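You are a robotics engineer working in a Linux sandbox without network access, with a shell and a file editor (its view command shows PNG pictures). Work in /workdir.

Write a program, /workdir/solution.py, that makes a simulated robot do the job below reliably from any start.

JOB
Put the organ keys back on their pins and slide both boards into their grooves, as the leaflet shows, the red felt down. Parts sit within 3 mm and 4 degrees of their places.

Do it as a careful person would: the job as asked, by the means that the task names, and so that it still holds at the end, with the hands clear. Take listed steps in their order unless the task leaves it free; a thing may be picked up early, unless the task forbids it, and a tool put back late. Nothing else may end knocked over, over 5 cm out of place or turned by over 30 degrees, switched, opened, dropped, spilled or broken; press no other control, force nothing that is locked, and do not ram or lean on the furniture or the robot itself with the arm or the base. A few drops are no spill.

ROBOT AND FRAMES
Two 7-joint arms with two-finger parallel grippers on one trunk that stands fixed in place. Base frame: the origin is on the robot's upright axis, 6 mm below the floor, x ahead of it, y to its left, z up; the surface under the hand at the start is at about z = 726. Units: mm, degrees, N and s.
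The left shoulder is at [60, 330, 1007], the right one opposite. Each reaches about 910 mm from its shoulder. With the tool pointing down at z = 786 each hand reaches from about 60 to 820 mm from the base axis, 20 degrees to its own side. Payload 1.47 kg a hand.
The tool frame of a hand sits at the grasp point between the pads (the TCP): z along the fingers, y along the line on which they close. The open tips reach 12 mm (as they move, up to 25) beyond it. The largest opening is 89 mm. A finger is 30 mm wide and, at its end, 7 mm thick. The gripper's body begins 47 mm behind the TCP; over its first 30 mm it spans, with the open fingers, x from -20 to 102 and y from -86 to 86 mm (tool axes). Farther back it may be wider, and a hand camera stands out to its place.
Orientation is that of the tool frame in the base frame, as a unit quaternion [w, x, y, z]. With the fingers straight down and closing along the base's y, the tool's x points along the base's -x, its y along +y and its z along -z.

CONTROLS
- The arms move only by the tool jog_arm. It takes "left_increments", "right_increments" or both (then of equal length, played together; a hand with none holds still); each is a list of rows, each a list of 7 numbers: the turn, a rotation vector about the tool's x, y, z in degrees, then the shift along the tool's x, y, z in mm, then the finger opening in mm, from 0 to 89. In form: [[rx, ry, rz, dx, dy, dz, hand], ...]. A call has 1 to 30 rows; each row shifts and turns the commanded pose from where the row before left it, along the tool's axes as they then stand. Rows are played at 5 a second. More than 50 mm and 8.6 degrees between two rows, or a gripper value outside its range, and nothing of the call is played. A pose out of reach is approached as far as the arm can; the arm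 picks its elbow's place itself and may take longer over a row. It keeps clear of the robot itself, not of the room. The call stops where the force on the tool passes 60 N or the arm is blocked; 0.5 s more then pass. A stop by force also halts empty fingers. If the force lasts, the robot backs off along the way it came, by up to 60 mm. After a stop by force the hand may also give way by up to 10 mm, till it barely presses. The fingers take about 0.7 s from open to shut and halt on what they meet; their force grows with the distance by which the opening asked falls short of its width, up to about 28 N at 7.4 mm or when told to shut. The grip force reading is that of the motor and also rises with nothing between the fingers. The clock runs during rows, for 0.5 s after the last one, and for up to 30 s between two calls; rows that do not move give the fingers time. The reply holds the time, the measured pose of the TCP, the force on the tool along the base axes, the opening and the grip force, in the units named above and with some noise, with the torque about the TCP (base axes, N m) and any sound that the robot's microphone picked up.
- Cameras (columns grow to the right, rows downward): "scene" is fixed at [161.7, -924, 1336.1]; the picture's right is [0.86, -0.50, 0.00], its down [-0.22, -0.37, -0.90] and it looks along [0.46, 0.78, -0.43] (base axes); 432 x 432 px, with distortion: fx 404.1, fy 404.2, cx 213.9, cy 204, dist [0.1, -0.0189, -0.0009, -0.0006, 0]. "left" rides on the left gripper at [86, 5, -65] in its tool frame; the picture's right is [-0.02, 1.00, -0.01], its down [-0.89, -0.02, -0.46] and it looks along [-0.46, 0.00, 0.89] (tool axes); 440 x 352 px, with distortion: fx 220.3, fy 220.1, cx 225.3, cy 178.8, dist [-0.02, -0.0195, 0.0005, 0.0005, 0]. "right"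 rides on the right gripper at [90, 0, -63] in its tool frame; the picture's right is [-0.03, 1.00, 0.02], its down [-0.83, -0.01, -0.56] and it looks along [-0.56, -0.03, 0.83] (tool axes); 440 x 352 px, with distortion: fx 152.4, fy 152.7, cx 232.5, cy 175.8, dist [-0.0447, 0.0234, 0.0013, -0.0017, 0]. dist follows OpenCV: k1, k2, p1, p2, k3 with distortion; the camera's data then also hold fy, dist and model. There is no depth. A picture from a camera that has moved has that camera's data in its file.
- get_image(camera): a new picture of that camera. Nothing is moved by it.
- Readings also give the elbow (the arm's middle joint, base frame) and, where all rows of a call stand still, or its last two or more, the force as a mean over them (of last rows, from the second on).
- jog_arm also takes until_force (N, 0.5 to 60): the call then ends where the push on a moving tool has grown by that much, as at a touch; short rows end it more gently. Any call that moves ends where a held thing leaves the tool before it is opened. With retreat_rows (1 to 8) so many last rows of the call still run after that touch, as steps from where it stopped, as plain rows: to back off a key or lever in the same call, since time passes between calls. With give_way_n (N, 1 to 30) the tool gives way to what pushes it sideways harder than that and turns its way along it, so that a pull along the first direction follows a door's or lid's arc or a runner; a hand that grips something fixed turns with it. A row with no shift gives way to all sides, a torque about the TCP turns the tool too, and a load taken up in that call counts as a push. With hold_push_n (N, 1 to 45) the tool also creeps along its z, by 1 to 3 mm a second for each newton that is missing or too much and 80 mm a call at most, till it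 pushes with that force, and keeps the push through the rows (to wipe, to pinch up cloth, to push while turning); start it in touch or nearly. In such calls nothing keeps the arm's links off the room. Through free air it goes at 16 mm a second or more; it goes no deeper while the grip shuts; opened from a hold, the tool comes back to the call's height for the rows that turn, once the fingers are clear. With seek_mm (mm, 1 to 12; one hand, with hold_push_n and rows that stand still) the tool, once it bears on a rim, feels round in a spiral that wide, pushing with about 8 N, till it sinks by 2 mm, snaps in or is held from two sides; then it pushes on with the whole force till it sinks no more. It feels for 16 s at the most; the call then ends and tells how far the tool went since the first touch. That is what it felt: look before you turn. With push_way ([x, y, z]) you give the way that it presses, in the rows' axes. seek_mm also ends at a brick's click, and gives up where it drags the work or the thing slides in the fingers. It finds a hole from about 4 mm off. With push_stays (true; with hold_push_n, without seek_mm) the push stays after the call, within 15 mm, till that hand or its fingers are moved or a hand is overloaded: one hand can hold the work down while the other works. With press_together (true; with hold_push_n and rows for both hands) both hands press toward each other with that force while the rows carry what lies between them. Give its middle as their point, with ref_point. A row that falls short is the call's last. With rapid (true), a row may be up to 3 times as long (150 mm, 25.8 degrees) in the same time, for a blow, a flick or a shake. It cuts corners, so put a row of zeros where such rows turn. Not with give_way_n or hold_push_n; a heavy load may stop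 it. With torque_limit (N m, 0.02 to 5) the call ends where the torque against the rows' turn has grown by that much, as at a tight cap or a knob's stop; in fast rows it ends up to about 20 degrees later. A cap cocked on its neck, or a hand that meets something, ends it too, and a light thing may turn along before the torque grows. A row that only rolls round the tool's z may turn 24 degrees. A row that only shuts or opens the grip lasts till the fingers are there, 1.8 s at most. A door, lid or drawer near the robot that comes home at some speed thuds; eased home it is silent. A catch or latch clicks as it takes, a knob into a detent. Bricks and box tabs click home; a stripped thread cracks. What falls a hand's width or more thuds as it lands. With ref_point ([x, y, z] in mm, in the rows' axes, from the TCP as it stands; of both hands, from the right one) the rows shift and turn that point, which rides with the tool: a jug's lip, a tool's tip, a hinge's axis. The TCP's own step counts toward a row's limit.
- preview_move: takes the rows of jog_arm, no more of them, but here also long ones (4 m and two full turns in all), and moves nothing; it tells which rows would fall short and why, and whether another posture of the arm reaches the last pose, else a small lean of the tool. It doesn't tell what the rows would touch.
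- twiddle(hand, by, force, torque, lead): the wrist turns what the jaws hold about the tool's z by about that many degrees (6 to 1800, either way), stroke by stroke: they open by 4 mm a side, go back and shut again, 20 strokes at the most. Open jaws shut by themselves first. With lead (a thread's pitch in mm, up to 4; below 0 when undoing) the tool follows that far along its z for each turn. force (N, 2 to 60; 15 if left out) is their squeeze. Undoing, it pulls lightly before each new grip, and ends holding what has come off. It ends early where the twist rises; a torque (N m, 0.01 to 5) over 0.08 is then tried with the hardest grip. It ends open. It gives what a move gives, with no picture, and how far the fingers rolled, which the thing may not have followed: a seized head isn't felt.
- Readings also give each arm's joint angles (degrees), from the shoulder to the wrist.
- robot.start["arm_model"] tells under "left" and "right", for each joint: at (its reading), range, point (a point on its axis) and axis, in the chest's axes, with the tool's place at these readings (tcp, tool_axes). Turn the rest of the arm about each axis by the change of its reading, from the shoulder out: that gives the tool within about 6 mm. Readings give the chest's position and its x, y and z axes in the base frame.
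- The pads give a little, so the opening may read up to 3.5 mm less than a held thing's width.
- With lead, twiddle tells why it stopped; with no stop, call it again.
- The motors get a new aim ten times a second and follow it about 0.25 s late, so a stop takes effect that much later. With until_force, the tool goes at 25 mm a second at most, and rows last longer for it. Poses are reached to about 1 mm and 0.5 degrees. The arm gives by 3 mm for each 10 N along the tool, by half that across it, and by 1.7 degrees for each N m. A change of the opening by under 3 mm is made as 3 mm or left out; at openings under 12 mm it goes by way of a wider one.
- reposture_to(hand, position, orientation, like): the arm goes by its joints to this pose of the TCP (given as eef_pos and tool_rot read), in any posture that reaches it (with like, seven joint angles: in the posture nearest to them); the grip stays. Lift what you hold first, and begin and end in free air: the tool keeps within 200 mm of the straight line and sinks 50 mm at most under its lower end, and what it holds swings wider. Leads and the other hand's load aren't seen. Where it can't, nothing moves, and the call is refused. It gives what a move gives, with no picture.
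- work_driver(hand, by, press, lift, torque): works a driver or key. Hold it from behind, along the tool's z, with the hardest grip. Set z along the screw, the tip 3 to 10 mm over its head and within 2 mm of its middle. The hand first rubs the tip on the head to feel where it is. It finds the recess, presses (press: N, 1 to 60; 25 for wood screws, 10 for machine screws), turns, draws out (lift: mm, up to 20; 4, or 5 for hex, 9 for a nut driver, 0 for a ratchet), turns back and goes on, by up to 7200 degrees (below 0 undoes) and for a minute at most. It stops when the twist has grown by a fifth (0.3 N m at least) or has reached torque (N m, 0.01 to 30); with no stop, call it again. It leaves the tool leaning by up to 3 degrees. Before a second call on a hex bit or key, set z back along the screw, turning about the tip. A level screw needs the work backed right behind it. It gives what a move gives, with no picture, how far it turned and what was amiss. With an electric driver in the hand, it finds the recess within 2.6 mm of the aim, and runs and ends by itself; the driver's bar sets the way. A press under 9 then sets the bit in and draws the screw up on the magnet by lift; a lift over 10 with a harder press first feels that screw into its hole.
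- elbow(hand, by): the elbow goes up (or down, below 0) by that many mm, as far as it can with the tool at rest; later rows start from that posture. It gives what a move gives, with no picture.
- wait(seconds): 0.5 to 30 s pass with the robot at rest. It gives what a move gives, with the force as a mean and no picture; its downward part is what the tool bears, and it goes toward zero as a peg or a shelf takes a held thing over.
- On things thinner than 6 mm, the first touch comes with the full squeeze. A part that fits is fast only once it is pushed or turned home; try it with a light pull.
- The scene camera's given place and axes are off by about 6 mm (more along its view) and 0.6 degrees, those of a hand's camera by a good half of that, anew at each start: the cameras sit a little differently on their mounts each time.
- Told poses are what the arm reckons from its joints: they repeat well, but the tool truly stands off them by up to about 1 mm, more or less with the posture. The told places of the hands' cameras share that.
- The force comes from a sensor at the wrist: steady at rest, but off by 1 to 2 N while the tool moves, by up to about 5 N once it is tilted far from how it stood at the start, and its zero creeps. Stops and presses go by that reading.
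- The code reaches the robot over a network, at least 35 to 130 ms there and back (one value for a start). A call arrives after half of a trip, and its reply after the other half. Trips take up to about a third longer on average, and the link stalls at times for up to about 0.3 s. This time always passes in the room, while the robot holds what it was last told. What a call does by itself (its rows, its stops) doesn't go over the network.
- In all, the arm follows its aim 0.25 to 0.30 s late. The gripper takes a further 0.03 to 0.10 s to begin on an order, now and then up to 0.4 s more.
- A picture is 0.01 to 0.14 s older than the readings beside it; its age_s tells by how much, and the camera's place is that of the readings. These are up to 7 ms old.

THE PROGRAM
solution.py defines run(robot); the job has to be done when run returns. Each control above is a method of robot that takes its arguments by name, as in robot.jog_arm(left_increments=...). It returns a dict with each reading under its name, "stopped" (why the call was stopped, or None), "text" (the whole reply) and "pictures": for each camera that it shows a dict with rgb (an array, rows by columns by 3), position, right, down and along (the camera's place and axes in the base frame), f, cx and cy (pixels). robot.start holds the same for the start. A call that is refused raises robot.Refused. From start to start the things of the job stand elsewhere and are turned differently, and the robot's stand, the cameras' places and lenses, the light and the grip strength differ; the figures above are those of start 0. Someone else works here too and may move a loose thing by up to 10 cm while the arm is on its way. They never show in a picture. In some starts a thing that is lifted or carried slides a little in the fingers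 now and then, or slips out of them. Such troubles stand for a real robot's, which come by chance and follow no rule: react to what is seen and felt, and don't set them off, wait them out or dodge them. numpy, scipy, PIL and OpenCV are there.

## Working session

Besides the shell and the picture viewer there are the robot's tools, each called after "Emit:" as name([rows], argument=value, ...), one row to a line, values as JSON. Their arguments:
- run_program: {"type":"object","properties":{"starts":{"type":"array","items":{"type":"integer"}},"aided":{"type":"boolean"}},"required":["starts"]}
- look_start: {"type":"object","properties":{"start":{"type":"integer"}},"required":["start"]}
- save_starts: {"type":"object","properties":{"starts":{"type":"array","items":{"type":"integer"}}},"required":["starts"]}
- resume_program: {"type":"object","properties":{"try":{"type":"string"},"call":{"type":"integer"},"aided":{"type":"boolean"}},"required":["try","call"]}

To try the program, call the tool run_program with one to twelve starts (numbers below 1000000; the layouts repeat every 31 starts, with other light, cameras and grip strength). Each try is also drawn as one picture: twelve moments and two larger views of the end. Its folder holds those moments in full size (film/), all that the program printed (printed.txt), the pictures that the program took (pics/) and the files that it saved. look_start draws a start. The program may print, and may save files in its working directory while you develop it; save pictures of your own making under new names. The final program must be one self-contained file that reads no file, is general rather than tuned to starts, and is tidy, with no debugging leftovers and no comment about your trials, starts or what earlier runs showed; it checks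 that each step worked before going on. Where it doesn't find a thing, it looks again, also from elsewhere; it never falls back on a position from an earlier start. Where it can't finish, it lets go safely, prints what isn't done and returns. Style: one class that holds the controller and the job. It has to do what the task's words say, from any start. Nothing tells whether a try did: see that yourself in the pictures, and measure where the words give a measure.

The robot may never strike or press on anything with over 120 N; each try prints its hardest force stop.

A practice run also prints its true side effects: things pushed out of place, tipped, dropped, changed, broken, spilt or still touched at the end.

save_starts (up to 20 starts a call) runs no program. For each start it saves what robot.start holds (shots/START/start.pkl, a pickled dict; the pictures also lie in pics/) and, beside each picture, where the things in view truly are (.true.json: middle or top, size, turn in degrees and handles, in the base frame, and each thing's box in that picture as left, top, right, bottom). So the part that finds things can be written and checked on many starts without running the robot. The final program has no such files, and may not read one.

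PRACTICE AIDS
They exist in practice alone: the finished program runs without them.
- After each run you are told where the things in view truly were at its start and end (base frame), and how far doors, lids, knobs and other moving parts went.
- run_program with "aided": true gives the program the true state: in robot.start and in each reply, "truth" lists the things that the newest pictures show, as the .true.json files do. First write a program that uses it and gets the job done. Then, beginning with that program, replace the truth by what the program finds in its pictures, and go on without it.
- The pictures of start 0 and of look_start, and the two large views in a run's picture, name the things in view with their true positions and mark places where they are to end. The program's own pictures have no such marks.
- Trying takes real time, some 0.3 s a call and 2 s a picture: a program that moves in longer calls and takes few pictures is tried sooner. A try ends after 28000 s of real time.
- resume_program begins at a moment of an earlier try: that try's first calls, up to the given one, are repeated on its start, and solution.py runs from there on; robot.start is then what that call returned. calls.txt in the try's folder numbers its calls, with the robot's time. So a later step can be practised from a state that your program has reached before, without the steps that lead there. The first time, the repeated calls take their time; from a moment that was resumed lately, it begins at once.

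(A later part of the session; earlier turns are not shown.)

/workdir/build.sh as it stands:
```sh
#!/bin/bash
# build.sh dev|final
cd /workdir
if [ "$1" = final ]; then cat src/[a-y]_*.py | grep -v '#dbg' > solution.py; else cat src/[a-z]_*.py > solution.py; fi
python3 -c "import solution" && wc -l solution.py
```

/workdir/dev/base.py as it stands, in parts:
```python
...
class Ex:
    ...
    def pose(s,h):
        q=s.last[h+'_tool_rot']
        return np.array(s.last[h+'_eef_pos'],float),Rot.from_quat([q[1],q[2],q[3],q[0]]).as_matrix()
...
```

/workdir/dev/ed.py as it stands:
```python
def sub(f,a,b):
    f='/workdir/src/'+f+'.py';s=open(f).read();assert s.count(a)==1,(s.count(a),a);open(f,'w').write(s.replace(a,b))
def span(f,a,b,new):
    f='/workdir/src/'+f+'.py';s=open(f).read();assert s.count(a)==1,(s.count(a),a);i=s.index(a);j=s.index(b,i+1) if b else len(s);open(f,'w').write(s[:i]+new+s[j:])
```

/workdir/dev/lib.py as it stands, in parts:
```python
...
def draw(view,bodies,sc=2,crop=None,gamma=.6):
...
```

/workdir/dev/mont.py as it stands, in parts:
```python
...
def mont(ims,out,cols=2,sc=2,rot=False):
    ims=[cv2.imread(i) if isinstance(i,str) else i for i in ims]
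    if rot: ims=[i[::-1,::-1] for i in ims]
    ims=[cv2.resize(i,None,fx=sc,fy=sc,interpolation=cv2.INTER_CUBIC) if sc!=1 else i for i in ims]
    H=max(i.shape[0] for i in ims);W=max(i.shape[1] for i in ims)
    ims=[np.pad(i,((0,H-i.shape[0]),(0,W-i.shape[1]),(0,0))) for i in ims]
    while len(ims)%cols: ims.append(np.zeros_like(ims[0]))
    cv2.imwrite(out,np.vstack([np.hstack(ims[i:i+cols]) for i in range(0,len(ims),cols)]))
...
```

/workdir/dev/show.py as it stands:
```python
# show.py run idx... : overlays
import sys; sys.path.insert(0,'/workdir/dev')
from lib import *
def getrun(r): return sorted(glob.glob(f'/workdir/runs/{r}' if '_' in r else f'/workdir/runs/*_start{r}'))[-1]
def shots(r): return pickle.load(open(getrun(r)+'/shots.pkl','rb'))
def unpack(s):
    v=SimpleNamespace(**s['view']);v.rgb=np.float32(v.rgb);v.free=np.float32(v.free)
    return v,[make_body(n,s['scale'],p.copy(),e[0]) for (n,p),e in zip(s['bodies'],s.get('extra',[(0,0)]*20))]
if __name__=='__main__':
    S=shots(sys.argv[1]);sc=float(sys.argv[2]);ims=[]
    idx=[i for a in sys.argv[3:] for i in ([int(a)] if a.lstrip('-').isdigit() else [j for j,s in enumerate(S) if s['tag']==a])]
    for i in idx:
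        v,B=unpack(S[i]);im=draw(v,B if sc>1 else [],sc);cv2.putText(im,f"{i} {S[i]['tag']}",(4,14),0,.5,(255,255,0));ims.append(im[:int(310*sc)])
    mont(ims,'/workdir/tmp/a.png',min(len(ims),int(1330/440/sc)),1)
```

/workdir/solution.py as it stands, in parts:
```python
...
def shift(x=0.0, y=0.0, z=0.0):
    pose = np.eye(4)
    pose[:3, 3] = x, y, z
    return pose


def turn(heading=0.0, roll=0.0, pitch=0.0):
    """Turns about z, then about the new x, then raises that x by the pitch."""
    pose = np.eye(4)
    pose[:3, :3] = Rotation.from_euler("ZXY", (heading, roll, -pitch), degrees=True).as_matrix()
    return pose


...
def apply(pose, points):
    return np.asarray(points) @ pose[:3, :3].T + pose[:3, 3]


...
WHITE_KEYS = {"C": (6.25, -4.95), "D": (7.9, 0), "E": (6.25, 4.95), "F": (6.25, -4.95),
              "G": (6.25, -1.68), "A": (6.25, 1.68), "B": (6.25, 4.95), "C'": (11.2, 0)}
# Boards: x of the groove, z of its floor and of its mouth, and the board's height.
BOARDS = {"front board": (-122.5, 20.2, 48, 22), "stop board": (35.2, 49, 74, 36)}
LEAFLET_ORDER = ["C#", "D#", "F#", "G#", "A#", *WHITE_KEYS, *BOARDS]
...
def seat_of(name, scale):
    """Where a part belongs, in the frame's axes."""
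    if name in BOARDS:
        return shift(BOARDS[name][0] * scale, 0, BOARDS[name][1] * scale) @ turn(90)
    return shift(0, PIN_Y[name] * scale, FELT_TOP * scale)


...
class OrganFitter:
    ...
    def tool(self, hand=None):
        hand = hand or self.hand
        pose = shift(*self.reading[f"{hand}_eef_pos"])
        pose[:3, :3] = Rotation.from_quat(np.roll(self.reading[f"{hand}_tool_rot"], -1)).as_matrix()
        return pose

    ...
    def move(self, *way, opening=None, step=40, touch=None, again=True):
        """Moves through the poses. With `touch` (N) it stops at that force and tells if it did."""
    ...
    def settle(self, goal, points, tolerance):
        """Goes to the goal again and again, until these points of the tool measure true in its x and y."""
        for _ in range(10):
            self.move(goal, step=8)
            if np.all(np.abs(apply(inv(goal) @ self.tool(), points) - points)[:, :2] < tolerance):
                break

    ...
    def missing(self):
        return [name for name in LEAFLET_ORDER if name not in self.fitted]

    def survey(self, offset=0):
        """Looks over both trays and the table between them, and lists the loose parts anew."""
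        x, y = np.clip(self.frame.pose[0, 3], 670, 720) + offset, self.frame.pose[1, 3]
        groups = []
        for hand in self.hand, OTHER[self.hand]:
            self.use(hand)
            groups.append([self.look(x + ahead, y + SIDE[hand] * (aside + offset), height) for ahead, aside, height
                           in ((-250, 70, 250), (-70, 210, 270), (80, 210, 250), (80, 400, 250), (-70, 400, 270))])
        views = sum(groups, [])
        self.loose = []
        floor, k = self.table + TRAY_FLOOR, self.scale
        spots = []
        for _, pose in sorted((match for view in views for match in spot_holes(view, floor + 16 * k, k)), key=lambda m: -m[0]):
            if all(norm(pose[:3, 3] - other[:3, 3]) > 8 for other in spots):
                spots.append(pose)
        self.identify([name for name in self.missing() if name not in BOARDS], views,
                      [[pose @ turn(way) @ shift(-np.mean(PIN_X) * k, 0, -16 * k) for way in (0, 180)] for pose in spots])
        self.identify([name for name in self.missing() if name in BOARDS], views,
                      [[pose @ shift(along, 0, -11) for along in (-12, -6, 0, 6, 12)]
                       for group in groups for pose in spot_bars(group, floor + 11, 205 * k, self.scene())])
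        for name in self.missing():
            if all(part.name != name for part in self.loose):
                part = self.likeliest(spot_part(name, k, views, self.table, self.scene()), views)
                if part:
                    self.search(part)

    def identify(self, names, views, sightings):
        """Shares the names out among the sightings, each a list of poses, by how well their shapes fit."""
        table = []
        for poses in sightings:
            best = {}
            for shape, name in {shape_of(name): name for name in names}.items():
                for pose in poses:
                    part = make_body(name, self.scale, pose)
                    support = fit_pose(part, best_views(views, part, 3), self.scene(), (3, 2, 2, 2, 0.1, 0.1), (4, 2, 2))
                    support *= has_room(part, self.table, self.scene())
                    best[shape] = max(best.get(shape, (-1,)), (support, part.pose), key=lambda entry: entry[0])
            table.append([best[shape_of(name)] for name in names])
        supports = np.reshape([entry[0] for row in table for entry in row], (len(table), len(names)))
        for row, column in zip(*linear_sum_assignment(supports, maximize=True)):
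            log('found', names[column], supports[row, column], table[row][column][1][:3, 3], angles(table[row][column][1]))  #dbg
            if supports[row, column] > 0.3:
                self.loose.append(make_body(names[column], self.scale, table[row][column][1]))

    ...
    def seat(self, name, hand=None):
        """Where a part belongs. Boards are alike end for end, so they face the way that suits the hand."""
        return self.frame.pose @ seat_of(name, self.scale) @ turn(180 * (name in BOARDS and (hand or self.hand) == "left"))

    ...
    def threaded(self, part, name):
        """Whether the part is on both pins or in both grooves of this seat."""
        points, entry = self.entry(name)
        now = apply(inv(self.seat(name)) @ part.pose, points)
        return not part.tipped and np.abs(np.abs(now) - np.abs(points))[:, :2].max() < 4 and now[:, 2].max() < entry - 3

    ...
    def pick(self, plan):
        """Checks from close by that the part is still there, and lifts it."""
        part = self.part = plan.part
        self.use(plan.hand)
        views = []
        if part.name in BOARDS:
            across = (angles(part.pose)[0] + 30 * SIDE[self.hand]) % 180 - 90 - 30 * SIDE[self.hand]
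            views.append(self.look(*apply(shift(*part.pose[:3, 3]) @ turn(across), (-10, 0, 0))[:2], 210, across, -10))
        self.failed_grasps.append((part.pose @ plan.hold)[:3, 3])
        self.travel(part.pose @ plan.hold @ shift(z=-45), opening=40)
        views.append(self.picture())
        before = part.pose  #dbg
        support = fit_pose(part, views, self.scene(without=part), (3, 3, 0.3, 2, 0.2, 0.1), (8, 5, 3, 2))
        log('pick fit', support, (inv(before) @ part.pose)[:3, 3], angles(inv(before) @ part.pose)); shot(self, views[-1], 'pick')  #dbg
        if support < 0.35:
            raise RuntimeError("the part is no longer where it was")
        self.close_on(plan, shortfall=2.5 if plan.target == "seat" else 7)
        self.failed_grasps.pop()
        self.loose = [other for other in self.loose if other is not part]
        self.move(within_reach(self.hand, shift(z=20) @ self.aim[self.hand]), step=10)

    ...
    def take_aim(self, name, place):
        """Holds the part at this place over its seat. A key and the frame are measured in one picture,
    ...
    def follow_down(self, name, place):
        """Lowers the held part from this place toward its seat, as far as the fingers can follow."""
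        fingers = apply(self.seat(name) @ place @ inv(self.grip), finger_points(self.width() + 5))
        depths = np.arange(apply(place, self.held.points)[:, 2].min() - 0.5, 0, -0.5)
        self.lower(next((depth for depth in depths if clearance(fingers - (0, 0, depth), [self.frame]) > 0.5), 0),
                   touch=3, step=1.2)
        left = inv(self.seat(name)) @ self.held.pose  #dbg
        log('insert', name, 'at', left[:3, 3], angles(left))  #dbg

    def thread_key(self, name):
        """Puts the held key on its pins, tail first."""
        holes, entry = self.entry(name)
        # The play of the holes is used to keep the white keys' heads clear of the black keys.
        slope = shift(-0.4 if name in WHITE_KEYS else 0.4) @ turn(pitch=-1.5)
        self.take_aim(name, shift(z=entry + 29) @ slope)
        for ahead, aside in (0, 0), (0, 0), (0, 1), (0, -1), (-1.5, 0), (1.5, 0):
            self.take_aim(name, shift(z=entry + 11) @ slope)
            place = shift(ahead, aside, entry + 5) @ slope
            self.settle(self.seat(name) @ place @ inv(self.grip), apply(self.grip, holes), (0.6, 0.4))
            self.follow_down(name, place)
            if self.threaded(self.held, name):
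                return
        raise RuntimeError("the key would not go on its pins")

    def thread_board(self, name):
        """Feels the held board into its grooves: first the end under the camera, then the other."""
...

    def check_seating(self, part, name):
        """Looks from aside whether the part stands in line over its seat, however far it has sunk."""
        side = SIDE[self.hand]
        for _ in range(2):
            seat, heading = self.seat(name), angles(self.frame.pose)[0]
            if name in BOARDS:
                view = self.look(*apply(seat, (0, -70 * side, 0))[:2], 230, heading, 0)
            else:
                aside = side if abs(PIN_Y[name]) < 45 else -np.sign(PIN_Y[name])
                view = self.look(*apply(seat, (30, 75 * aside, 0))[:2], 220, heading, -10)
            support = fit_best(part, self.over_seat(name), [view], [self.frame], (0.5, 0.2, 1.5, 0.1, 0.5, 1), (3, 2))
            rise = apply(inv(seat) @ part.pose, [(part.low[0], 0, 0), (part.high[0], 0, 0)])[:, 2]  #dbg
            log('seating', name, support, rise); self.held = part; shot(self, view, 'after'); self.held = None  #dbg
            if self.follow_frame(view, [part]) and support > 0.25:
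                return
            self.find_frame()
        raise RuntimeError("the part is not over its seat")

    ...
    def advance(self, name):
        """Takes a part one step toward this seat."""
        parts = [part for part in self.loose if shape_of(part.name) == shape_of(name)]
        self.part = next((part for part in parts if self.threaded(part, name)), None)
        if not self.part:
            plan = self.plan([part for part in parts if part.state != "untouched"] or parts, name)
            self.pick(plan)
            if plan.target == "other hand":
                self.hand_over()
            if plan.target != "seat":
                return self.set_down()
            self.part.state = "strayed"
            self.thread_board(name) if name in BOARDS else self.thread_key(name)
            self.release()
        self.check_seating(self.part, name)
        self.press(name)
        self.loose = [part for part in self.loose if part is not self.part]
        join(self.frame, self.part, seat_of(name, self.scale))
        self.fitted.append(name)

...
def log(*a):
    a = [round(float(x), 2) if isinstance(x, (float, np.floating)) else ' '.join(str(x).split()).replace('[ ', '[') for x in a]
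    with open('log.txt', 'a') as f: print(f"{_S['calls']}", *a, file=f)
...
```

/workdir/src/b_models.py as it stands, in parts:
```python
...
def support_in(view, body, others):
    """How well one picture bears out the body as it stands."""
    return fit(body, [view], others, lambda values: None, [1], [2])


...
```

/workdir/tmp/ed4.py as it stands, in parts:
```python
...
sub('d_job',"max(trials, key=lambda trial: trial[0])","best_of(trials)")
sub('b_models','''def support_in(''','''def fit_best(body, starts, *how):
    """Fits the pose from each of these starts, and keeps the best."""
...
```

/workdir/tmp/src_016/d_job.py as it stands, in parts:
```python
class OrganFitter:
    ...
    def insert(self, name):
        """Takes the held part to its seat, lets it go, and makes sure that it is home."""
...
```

```bash
cd /workdir && W=150 ./S 022 'TRY\|unwound\|WOUND\|trials\|plan\|pressed\|seating\|pick fit' | sed -e 's/ board//' ; grep -a Trace runs/022_start3/log.txt | tail -c 200; W=170 ./L 3 176 186 a
```

```text
== runs/022_start3
1 unwound [7.7, 7.3, -11.6, 104.4, 1.5, 68.6, -4.4]
2 unwound [8.4, 7.3, -12.5, 104.6, 1.6, 68.3, -4.5]
18 trials [0.38 0.34 0.29 0.27 0.24]
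33 trials [0.58 0.43 0.42 0.37 0.38]
49 trials [0.55 0.39 0.55 0.34 0.36]
50 WOUND UP
52 unwound [6.1, 7.1, -10.1, 104.6, 1.5, 68.4, -4.6]
73 plan front left untouched 0 -> bench cost 13.36 room 3.48 [-5.37 12. 0. 0. -12. ] 18.57
77 pick fit 0.74 [-0.53 0.15 -0.23] [-0.01 0.04 0.01]
86 plan front left benched 0 -> seat cost 0.9 room 3.5 [0. 7.5 0. 0. 0. ] 16.05
91 pick fit 0.54 [0.67 1.02 -0.09] [0.19 -0. 0. ]
104 TRY front (0, 0, 0, 0) False [94.36 0.69 -10.88 -94.38 0.19 -11.28] [0.7, 0.3, 0.0]
108 TRY front (0, 2, 0, 0) True [94.3 1.43 -2.68 -94.44 1.07 -3.08] [0.0, 0.7, 0.4]
109 TRY more False [93.97 1.11 -9.22 -94.77 0.74 -10.74] [-3.2, 4.3, 4.8]
114 TRY front (0, -2, 0, 0) True [94.13 -0.29 -8.94 -94.61 -0.46 -10.03] [3.5, -0.8, -0.5]
115 TRY more False [94.07 -0.27 -9.29 -94.67 -0.44 -10.68] [2.4, 1.9, 3.4]
119 TRY front (0, 0, 1.2, 0) True [94.3 1.42 -7.85 -94.42 -0.85 -8.71] [2.4, -0.1, -0.7]
120 TRY more False [94.11 1.61 -9.37 -94.61 -0.65 -10.99] [2.5, 1.8, 3.2]
124 TRY front (1.5, 0, 0, 0) False [96.85 0.46 -9.42 -91.89 0.22 -10.35] [0.1, 1.3, 3.4]
128 TRY front (-1.5, 0, 0, 0) False [92.5 -0.07 -12.43 -96.23 -0.32 -10.93] [0.5, -0.1, -0.4]
132 TRY front (3, 0, 0, 0) False [97.81 0.37 -9.51 -90.92 0.31 -11.26] [-0.4, 0.8, 3.3]
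136 TRY front (-3, 0, 0, 0) False [92.74 -0.19 -11.22 -95.99 0.04 -9.95] [-0.7, -1.9, 0.8]
140 TRY front (0, 0, 0, 3) False [93.64 0.28 -8.69 -94.89 0.74 -17.62] [0.0, 0.3, -0.4]
144 TRY front (2, 1, 0, -3) True [97.67 1.1 -9.97 -90.91 0.74 -2.14] [0.5, 0.2, 0.0]
145 TRY more False [97.99 0.63 -13.34 -90.62 0.28 -6.17] [0.0, 1.1, 3.4]
149 TRY front (4.5, 0, 0, 0) False [98.63 0.66 -11.45 -90.11 0.66 -11.53] [0.0, 0.2, 0.0]
154 TRY front (-4.5, 0, 0, 0) True [90.95 -0.4 1.11 -97.79 0.23 0.5 ] [-0.3, -2.1, 0.2]
155 TRY more False [91.64 -0.47 -11.14 -97.1 0.16 -11.45] [-0.4, -3.5, 1.5]
165 TRY front (0, 6, 0, 0) True [95.49 6.4 -2.02 -93.23 3.86 -1.57] [-3.0, 1.3, 2.2]
166 TRY more True [95.55 6.25 -1.87 -93.18 3.71 -1.31] [-2.8, 1.7, 3.0]
171 TRY front (0, 0, 0, 0) False [94.09 -0.15 -10.83 -94.65 0.69 -11.36] [0.6, 0.3, 0.1]
176 seating front 0.6 [1.9 0.48]
179 pressed front 0 8 -1.42 [0.1, 0.0, 0.4]
179 plan stop right untouched 0 -> seat cost 7.15 room 3.5 [-60 12 0 5 0] 16.42
185 pick fit 0.29 [1.32 0.84 -0.03] [0.45 0.02 0. ]
185 EXC 1225, in run self.work() ~~~~~~~~~^^ File "solution.py", line 1296, in _work job.pick(plan) ~~~~~~~~^^^^^^ File "solution.py", line 949, in pi
185 END clock 351.9 real 284.28 cpu 37.63
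== runs/022_start7
1 unwound [9.2, 7.5, -13.3, 104.3, 1.8, 68.6, -4.5]
2 unwound [8.9, 7.2, -13.0, 104.7, 1.8, 68.3, -4.7]
18 trials [0.57 0.4 0.39 0.37 0.35]
34 trials [0.52 0.37 0.32 0.32 0.24]
55 plan front right untouched 0 -> seat cost 2.9 room 3.5 [0. 7.5 0. 0. 0. ] 16.37
60 pick fit 0.69 [-0.73 -0.25 -0.11] [0.06 -0. 0.01]
71 TRY front (0, 0, 0, 0) False [96.52 -0.47 -11.44 -97.64 -0.54 -10.68] [0.2, -0.2, -0.4]
75 TRY front (0, 2, 0, 0) False [96.77 1.07 -11.14 -97.39 0.99 -11.79] [2.0, -0.7, 0.0]
79 TRY front (0, -2, 0, 0) True [97.17 -0.71 -3.26 -96.98 -1.35 -2.27] [-1.0, -0.2, -0.2]
80 TRY more True [97.42 -2.15 -3.06 -96.73 -0.85 -2.07] [-1.7, 0.3, -0.3]
85 TRY front (0, 0, 1.2, 0) True [96.95 1.73 -6.63 -97.19 -1.21 -6.7 ] [-0.9, -0.6, -0.4]
86 TRY more False [96.77 1.74 -9.87 -97.36 -1.46 -10.46] [-3.2, -3.5, 2.4]
90 TRY front (1.5, 0, 0, 0) False [98.39 -0.48 -11.17 -95.76 -0.11 -12.37] [-0.4, -0.5, 1.4]
94 TRY front (-1.5, 0, 0, 0) False [95.7 0.06 -10.54 -98.46 -0.12 -11.19] [-0.2, -0.1, -0.4]
98 TRY front (3, 0, 0, 0) False [100.16 -0.47 -11.39 -94. -0.62 -10.94] [0.0, -0.2, 0.4]
102 TRY front (-3, 0, 0, 0) False [94.32 -0.19 -10.8 -99.84 -0.32 -11.74] [0.2, 0.6, 0.1]
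107 TRY front (0, 0, 0, 3) False [95.83 0.55 -8. -98.06 -0.3 -18.27] [0.0, -0.2, 0.2]
111 TRY front (2, 1, 0, -3) False [99.52 0.75 -17.27 -94.41 0.78 -7.95] [-0.4, -0.9, 1.7]
115 TRY front (4.5, 0, 0, 0) False [101.37 -0.33 -12.1 -92.79 -0.53 -12.44] [0.3, -0.6, -0.2]
119 TRY front (-4.5, 0, 0, 0) False [93.21 -0.12 -10.55 -100.95 0.27 -11.19] [1.1, 1.8, 0.7]
126 TRY front (0, 6, 0, 0) True [97.58 5.87 -2.76 -96.58 5.93 -2.79] [-0.2, 0.0, 0.9]
127 TRY more True [98.06 5.66 -2.44 -96.1 5.71 -3.31] [-0.3, 0.1, 0.9]
132 TRY front (0, 0, 0, 0) False [96.84 -0.01 -11.67 -97.32 0.36 -11.47] [-0.5, -1.3, -0.6]
137 seating front 0.69 [1.93 0.42]
140 pressed front 0 8 -0.53 [-0.5, -0.4, 0.4]
140 plan stop left untouched 0 -> seat cost 7.42 room 3.5 [0 12 0 15 0] 16.74
146 pick fit 0.54 [0.48 0.02 0.08] [0.28 -0.06 -0. ]
157 TRY stop (0, 0, 0, 0) False [97.1 -0.05 -12.46 -97.06 0.05 -12.76] [0.1, 0.0, 0.0]
163 TRY stop (0, 2, 0, 0) True [97.98 1.44 -3.11 -96.18 1.48 -3.13] [-0.8, 0.0, 0.8]
164 TRY more True [96.95 1.56 -4.1 -97.21 1.68 -4.14] [-0.9, 0.5, -0.2]
168 TRY stop (0, -2, 0, 0) True [96.74 -0.92 -10.93 -97.42 -0.9 -10.54] [1.3, -0.2, 0.0]
169 TRY more False [96.65 -1.23 -10.74 -97.51 -0.74 -10.32] [2.7, -0.9, -0.3]
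177 TRY stop (0, 0, 1.2, 0) False [97.95 1.09 -11.53 -96.18 -1.92 -10.96] [-0.3, -2.6, 2.7]
181 TRY stop (1.5, 0, 0, 0) False [98.36 0.1 -12.18 -95.8 0.13 -13.01] [-0.2, -0.1, 0.0]
185 TRY stop (-1.5, 0, 0, 0) False [96.8 0.3 -11.25 -97.36 0.48 -10.64] [0.0, -2.1, 1.4]
190 TRY stop (3, 0, 0, 0) False [98.63 -0.93 -13.03 -95.53 -0.96 -11.7 ] [0.9, 2.2, 1.0]
195 TRY stop (-3, 0, 0, 0) False [94.34 0.24 -11.78 -99.81 0.28 -9.79] [0.1, -0.8, 2.0]
199 TRY stop (0, 0, 0, 3) False [96.42 0.04 -7.24 -97.54 0.17 -16.14] [0.2, -1.0, 2.1]
203 TRY stop (2, 1, 0, -3) True [98.28 1.01 -12.66 -95.62 0.69 -2.7 ] [0.1, 0.6, 0.7]
204 TRY more False [98.07 1.21 -14.44 -95.88 1.38 -5.29] [-1.0, 2.6, 2.9]
208 TRY stop (4.5, 0, 0, 0) True [100.45 -0.62 -5.84 -93.71 -0.66 -5.06] [0.5, 1.9, 0.0]
209 TRY more False [100.4 0.35 -10.76 -93.76 0.23 -10.5 ] [0.8, 3.5, 1.6]
214 TRY stop (-4.5, 0, 0, 0) False [92.55 0.3 -11.81 -101.6 -0.13 -11.84] [0.1, -0.2, 0.2]
221 TRY stop (0, 6, 0, 0) True [95.6 9.11 -2.72 -98.55 7.23 -2.92] [0.4, -0.5, 1.1]
222 TRY more True [95.75 9.73 -3.03 -98.4 7.99 -3.2 ] [0.0, 0.1, 1.0]
227 TRY stop (0, 0, 0, 0) False [97.26 0.28 -12.33 -96.9 0.48 -12.89] [0.2, -0.3, 0.0]
231 seating stop 0.39 [0.14 0.37]
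234 pressed stop 2 8 0.38 [0.0, -0.2, 0.9]
236 END clock 421.5 real 363.26 cpu 35.67
.py", line 1296, in _work job.pick(plan) ~~~~~~~~^^^^^^ File "solution.py", line 949, in pick raise RuntimeError("the part is no longer where it was") RuntimeError: the part is no longer where it was
176 seating front board 0.6 [1.9 0.48]
176 frame fit 0.5 [0.88 0.75] -0.06
177 mv l [422.58 -13 841.82 -104.76 -0.02 0.01] err [0.22 0.3 -0.22 0.38 -0.05 0.08] w 0.0 F [0.2, 0.2, 0.4] [-0.05, 0.04, 0.01]
178 mv l [422.58 -13 813.82 -104.76 -0.02 0.01] err [0.42 0.2 -0.42 -0.19 -0.05 0.08] w 0.0 F [0.2, 0.5, -0.1] [-0.08, 0.04, 0.01]
179 mv l [422.83 -12.88 769.79 -104.86 -0.05 0.05] err [-0.03 -0.42 10.61 0.07 -0.02 0.04] w 0.0 F [0.1, 0.0, 0.4] [-0.01, 0.02, 0.0] TOUCH
179 pressed front board 0 8 -1.42 [0.1, 0.0, 0.4]
179 plan stop board right untouched 0 -> seat cost 7.15 room 3.5 [-60 12 0 5 0] 16.42
180 mv l [422.8 -13.3 853.45 -104.83 -0.06 0.07] err [-0.3 0.6 -0.45 0.03 0.04 -0.23] w 0.0 F [0.3, 0.1, -0.1] [-0.01, 0.05, 0.0]
181 mv l [430 430 1000 0 0 5.] err [0 -0.2 0.6 0.11 -0.12 0.04] w 88.4 F [0.3, 0.2, 0.1] [-0.04, 0.03, 0.0]
182 mv r [682.32 -296.94 832.31 96.47 0.45 25.21] err [0.08 -0.56 -0.11 -0.02 0.18 0.1 ] w 88.4 F [0.4, 0.5, 0.3] [-0.1, 0.03, 0.01]
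184 mv r [604.53 -247.29 815.03 8.24 0.01 4.98] err [0.17 -0.31 -0.53 -0.1 -0.26 0.06] w 39.6 F [0.5, 0.0, 0.1] [-0.01, 0.06, -0.01]
185 pick fit 0.29 [1.32 0.84 -0.03] [0.45 0.02 0 ]
185 Traceback (most recent call last): File "solution.py", line 1287, in run try: exp(job) if 'exp' in globals() else job.work() if 'state' in _S else job.run() ~~~~~~~^^
185 END clock 351.9 real 284.28 cpu 37.63
```

```bash
cd /workdir; grep -a calibrated runs/022_start3/log.txt | cut -c1-120; for s in 3 7; do grep -a -e 'frame fit' -e 'TRY [fs]' runs/022_start$s/log.txt | sed -e 's/.*TRY .*board \((.*)\).*/\1/' -e 's/.*frame fit [0-9.]* //' | tr '\n' ' '; echo; done
```

```text
18 calibrated [0.64 0.57 0.61 0.05 0.06] 718.9 [624.06 -22.71 718.9 ] 0.92 [2.42 2.54 -3.68] [-0.14 0.09 0.03]
33 calibrated [0.65 0.54 0.55 0.52 0.61] 718.6 [535.25 -44.04 718.6 ] 0.92 [0.97 1.43 -2.96] [-0.08 -0.01 -0.1 ]
49 calibrated [0.63 0.44 0.6 0.5 0.5 ] 718.3 [534.25 -43.81 718.3 ] 0.92 [-1.29 -1.34 2. ] [0.21 0.06 0.15]
[-0.39 -0.55] -0.05 [-0.34 -0.06] -0.08 (0, 0, 0, 0) [0.21 0.08] 0.04 (0, 2, 0, 0) [-0.14 -0. ] -0.01 (0, -2, 0, 0) [0.15 0.04] 0.01 (0, 0, 1.2, 0) [-0.32 -0.01] 0.04 (1.5, 0, 0, 0) [0.39 -0.09] -0.0 (-1.5, 0, 0, 0) [-0.25 0.18] -0.01 (3, 0, 0, 0) [-0.03 0.03] -0.0 (-3, 0, 0, 0) [-0.22 0.04] -0.02 (0, 0, 0, 3) [0.23 0.06] 0.01 (2, 1, 0, -3) [-0.23 0.04] -0.06 (4.5, 0, 0, 0) [0.37 -0.19] 0.03 (-4.5, 0, 0, 0) [-0.35 0.94] -0.23 (0, 6, 0, 0) [-0.04 0.05] -0.12 (0, 0, 0, 0) [0.88 0.75] -0.06 
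[-0.23 0.21] -0.06 [0.36 -0.31] -0.02 (0, 0, 0, 0) [0.08 -0.05] -0.0 (0, 2, 0, 0) [-0.32 0.07] -0.0 (0, -2, 0, 0) [0.18 0.09] -0.11 (0, 0, 1.2, 0) [0.21 0.13] 0.08 (1.5, 0, 0, 0) [-0.27 0.21] 0.0 (-1.5, 0, 0, 0) [-0.02 0.03] 0.01 (3, 0, 0, 0) [0.02 -0.15] 0.01 (-3, 0, 0, 0) [-0.07 -0.71] 0.27 (0, 0, 0, 3) [0.3 -0.25] 0.01 (2, 1, 0, -3) [-0.42 0.15] 0.01 (4.5, 0, 0, 0) [0.02 0.04] 0.01 (-4.5, 0, 0, 0) [-0.28 -1.17] 0.39 (0, 6, 0, 0) [-0.06 -0.36] -0.14 (0, 0, 0, 0) [0.2 -0.04] 0.07 [0.78 -0.05] 0.01 [-0.09 -0.11] 0.01 (0, 0, 0, 0) [0.11 0. ] -0.01 (0, 2, 0, 0) [0.03 -0.01] -0.01 (0, -2, 0, 0) [-0.13 0.13] 0.02 (0, 0, 1.2, 0) [0.22 0.03] 0.0 (1.5, 0, 0, 0) [-0.27 -0.31] -0.01 (-1.5, 0, 0, 0) [0.02 0.1 ] 0.02 (3, 0, 0, 0) [0.12 -0.22] 0.01 (-3, 0, 0, 0) [-0.14 0.29] -0.03 (0, 0, 0, 3) [-0.12 -0.28] -0.01 (2, 1, 0, -3) [0.3 0.24] 0.03 (4.5, 0, 0, 0) [-0.16 -0.86] -0.1 (-4.5, 0, 0, 0) [0.06 0.17] -0.01 (0, 6, 0, 0) [0.56 0.06] 0.16 (0, 0, 0, 0) [-0.06 0.51] 0.02 
```

```bash
cd /workdir && cat > tmp/v1.py <<'EOF'
import sys; sys.path.insert(0,'/workdir/dev')
from show import *
S=shots('022_start3')
ims=[]
P=[b for b in unpack(S[-1])[1] if b.name=='stop board']
for s in S[-2:]:
    v,B=unpack(s); ims.append(draw(v,P,1.5)); print(support_in(v,P[0],[]))
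S=shots('022_start7');i=[j for j,s in enumerate(S) if s['tag']=='pick'][-1]
P=[b for b in unpack(S[i])[1] if b.name=='stop board']
for s in S[i-1:i+1]:
    v,B=unpack(s); ims.append(draw(v,P,1.5)); print(support_in(v,P[0],[]))
mont(ims,'tmp/a.png',2,1)
EOF
python3 tmp/v1.py
```

```text
0.2789965483671867
0.2633696781855947
0.5177533564730824
0.4834645067927401
```

View /workdir/tmp/a.png

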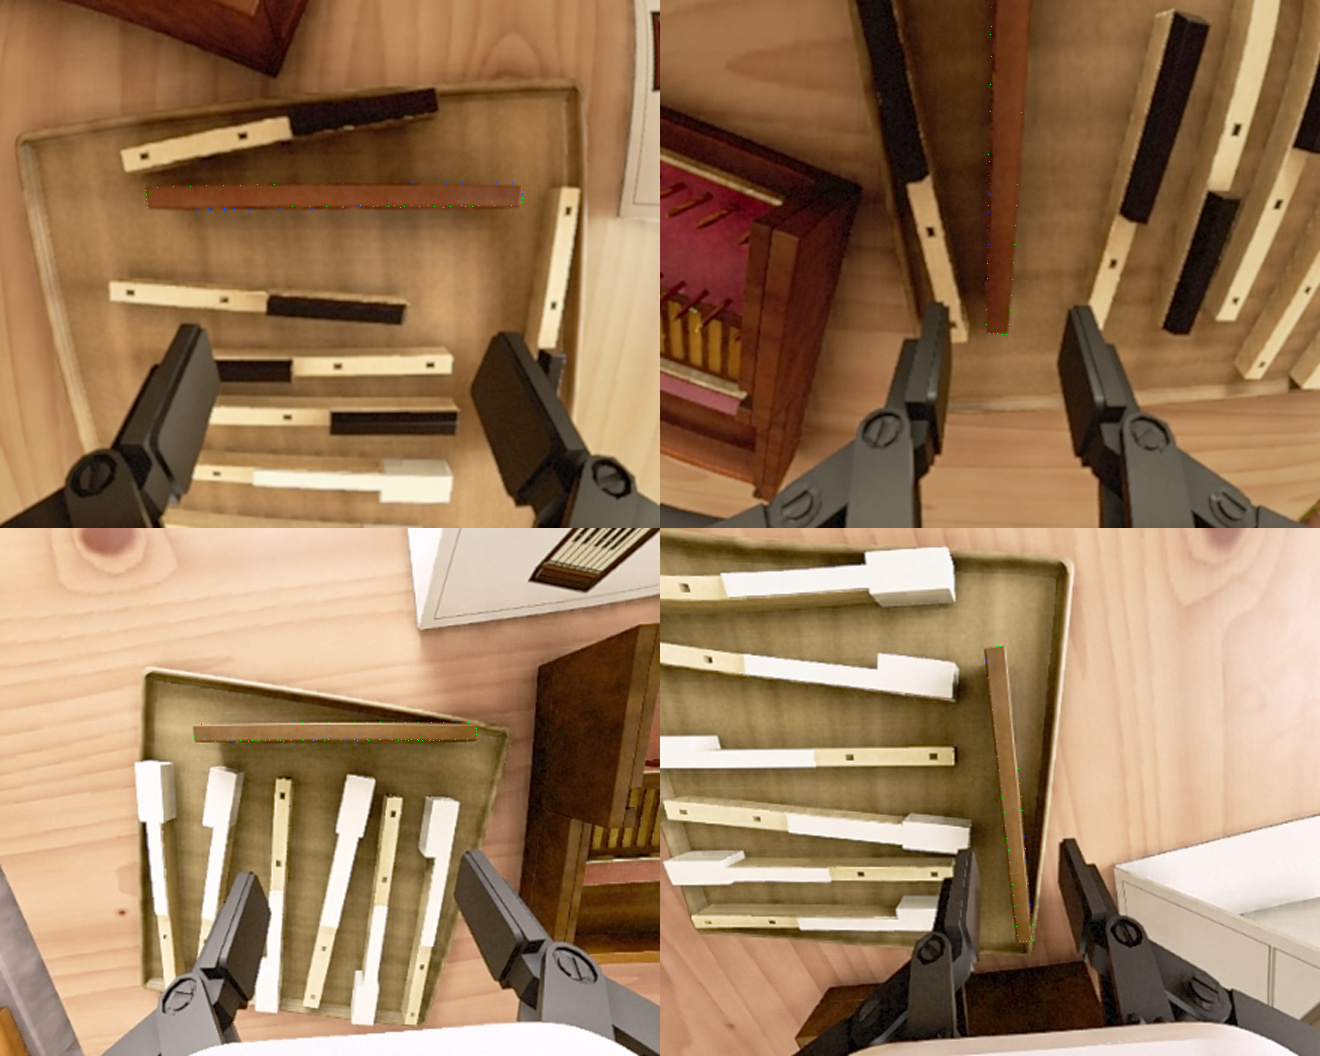

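```bash
cd /workdir && cat > tmp/ed5.py <<'EOF'
import sys; sys.path.insert(0,'dev')
from ed import *
sub('b_models','(-122.5, 20.2, 48, 22), "stop board": (35.2, 49, 74, 36)','(-122.5, 19.8, 45.2, 22), "stop board": (35.2, 49, 71, 36)')
sub('d_job','''                   touch=3, step=1.2)
''','''                   touch=6 if name in BOARDS else 3, step=1.2)
''')
span('d_job','    def thread_key(','    def check_seating(','''    def thread(self, name):
        """Puts the held key on its pins, tail first, or the held board in its grooves."""
        points, entry = self.entry(name)
        # The play of the holes is used to keep the white keys' heads clear of the black keys.
        slope = shift() if name in BOARDS else shift(-0.4 if name in WHITE_KEYS else 0.4) @ turn(pitch=-1.5)
        offsets = np.array([(0, 0), (0, 0), (0, 1), (0, -1), (-1.5, 0), (1.5, 0)]) * (1.6 if name in BOARDS else 1)
        self.take_aim(name, shift(z=self.frame.high[2] + 13 - seat_of(name, self.scale)[2, 3]) @ slope)
        for offset in offsets:
            self.take_aim(name, shift(z=entry + 11) @ slope)
            place = shift(*offset, entry + 5) @ slope
            self.settle(self.seat(name) @ place @ inv(self.grip), apply(self.grip, points), (0.6, 0.4))
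            self.follow_down(name, place)
            if self.threaded(self.held, name):
                return
        raise RuntimeError("the part would not go in")

    def centre(self):
        """Feels for both ends of the held board's play in its grooves, and brings it to the middle."""
        start, along, stops = shift(z=1.5) @ self.aim[self.hand], self.held.pose[:3, 0], []
        self.move(start)
        for distance in 8, -8:
            self.move(shift(*distance * along) @ start, touch=2.5, step=0.7)
            stops.append((self.tool() - start)[:3, 3] @ along)
        log('play', np.array(stops))  #dbg
        self.move(shift(*np.mean(stops) * along) @ start if np.ptp(stops) > 5 else start, step=1)

''')
sub('d_job','''            self.thread_board(name) if name in BOARDS else self.thread_key(name)
''','''            self.thread(name)
            if name in BOARDS:
                self.centre()
''')
sub('d_job','if support < 0.35:','if support < 0.24:')
span('d_job','''        for name in self.missing():
            if all(part.name''','    def identify(','\n')
EOF
python3 tmp/ed5.py && ./build.sh dev && echo "_S['p']=0.3" >> solution.py
```

```text
1258 solution.py
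```

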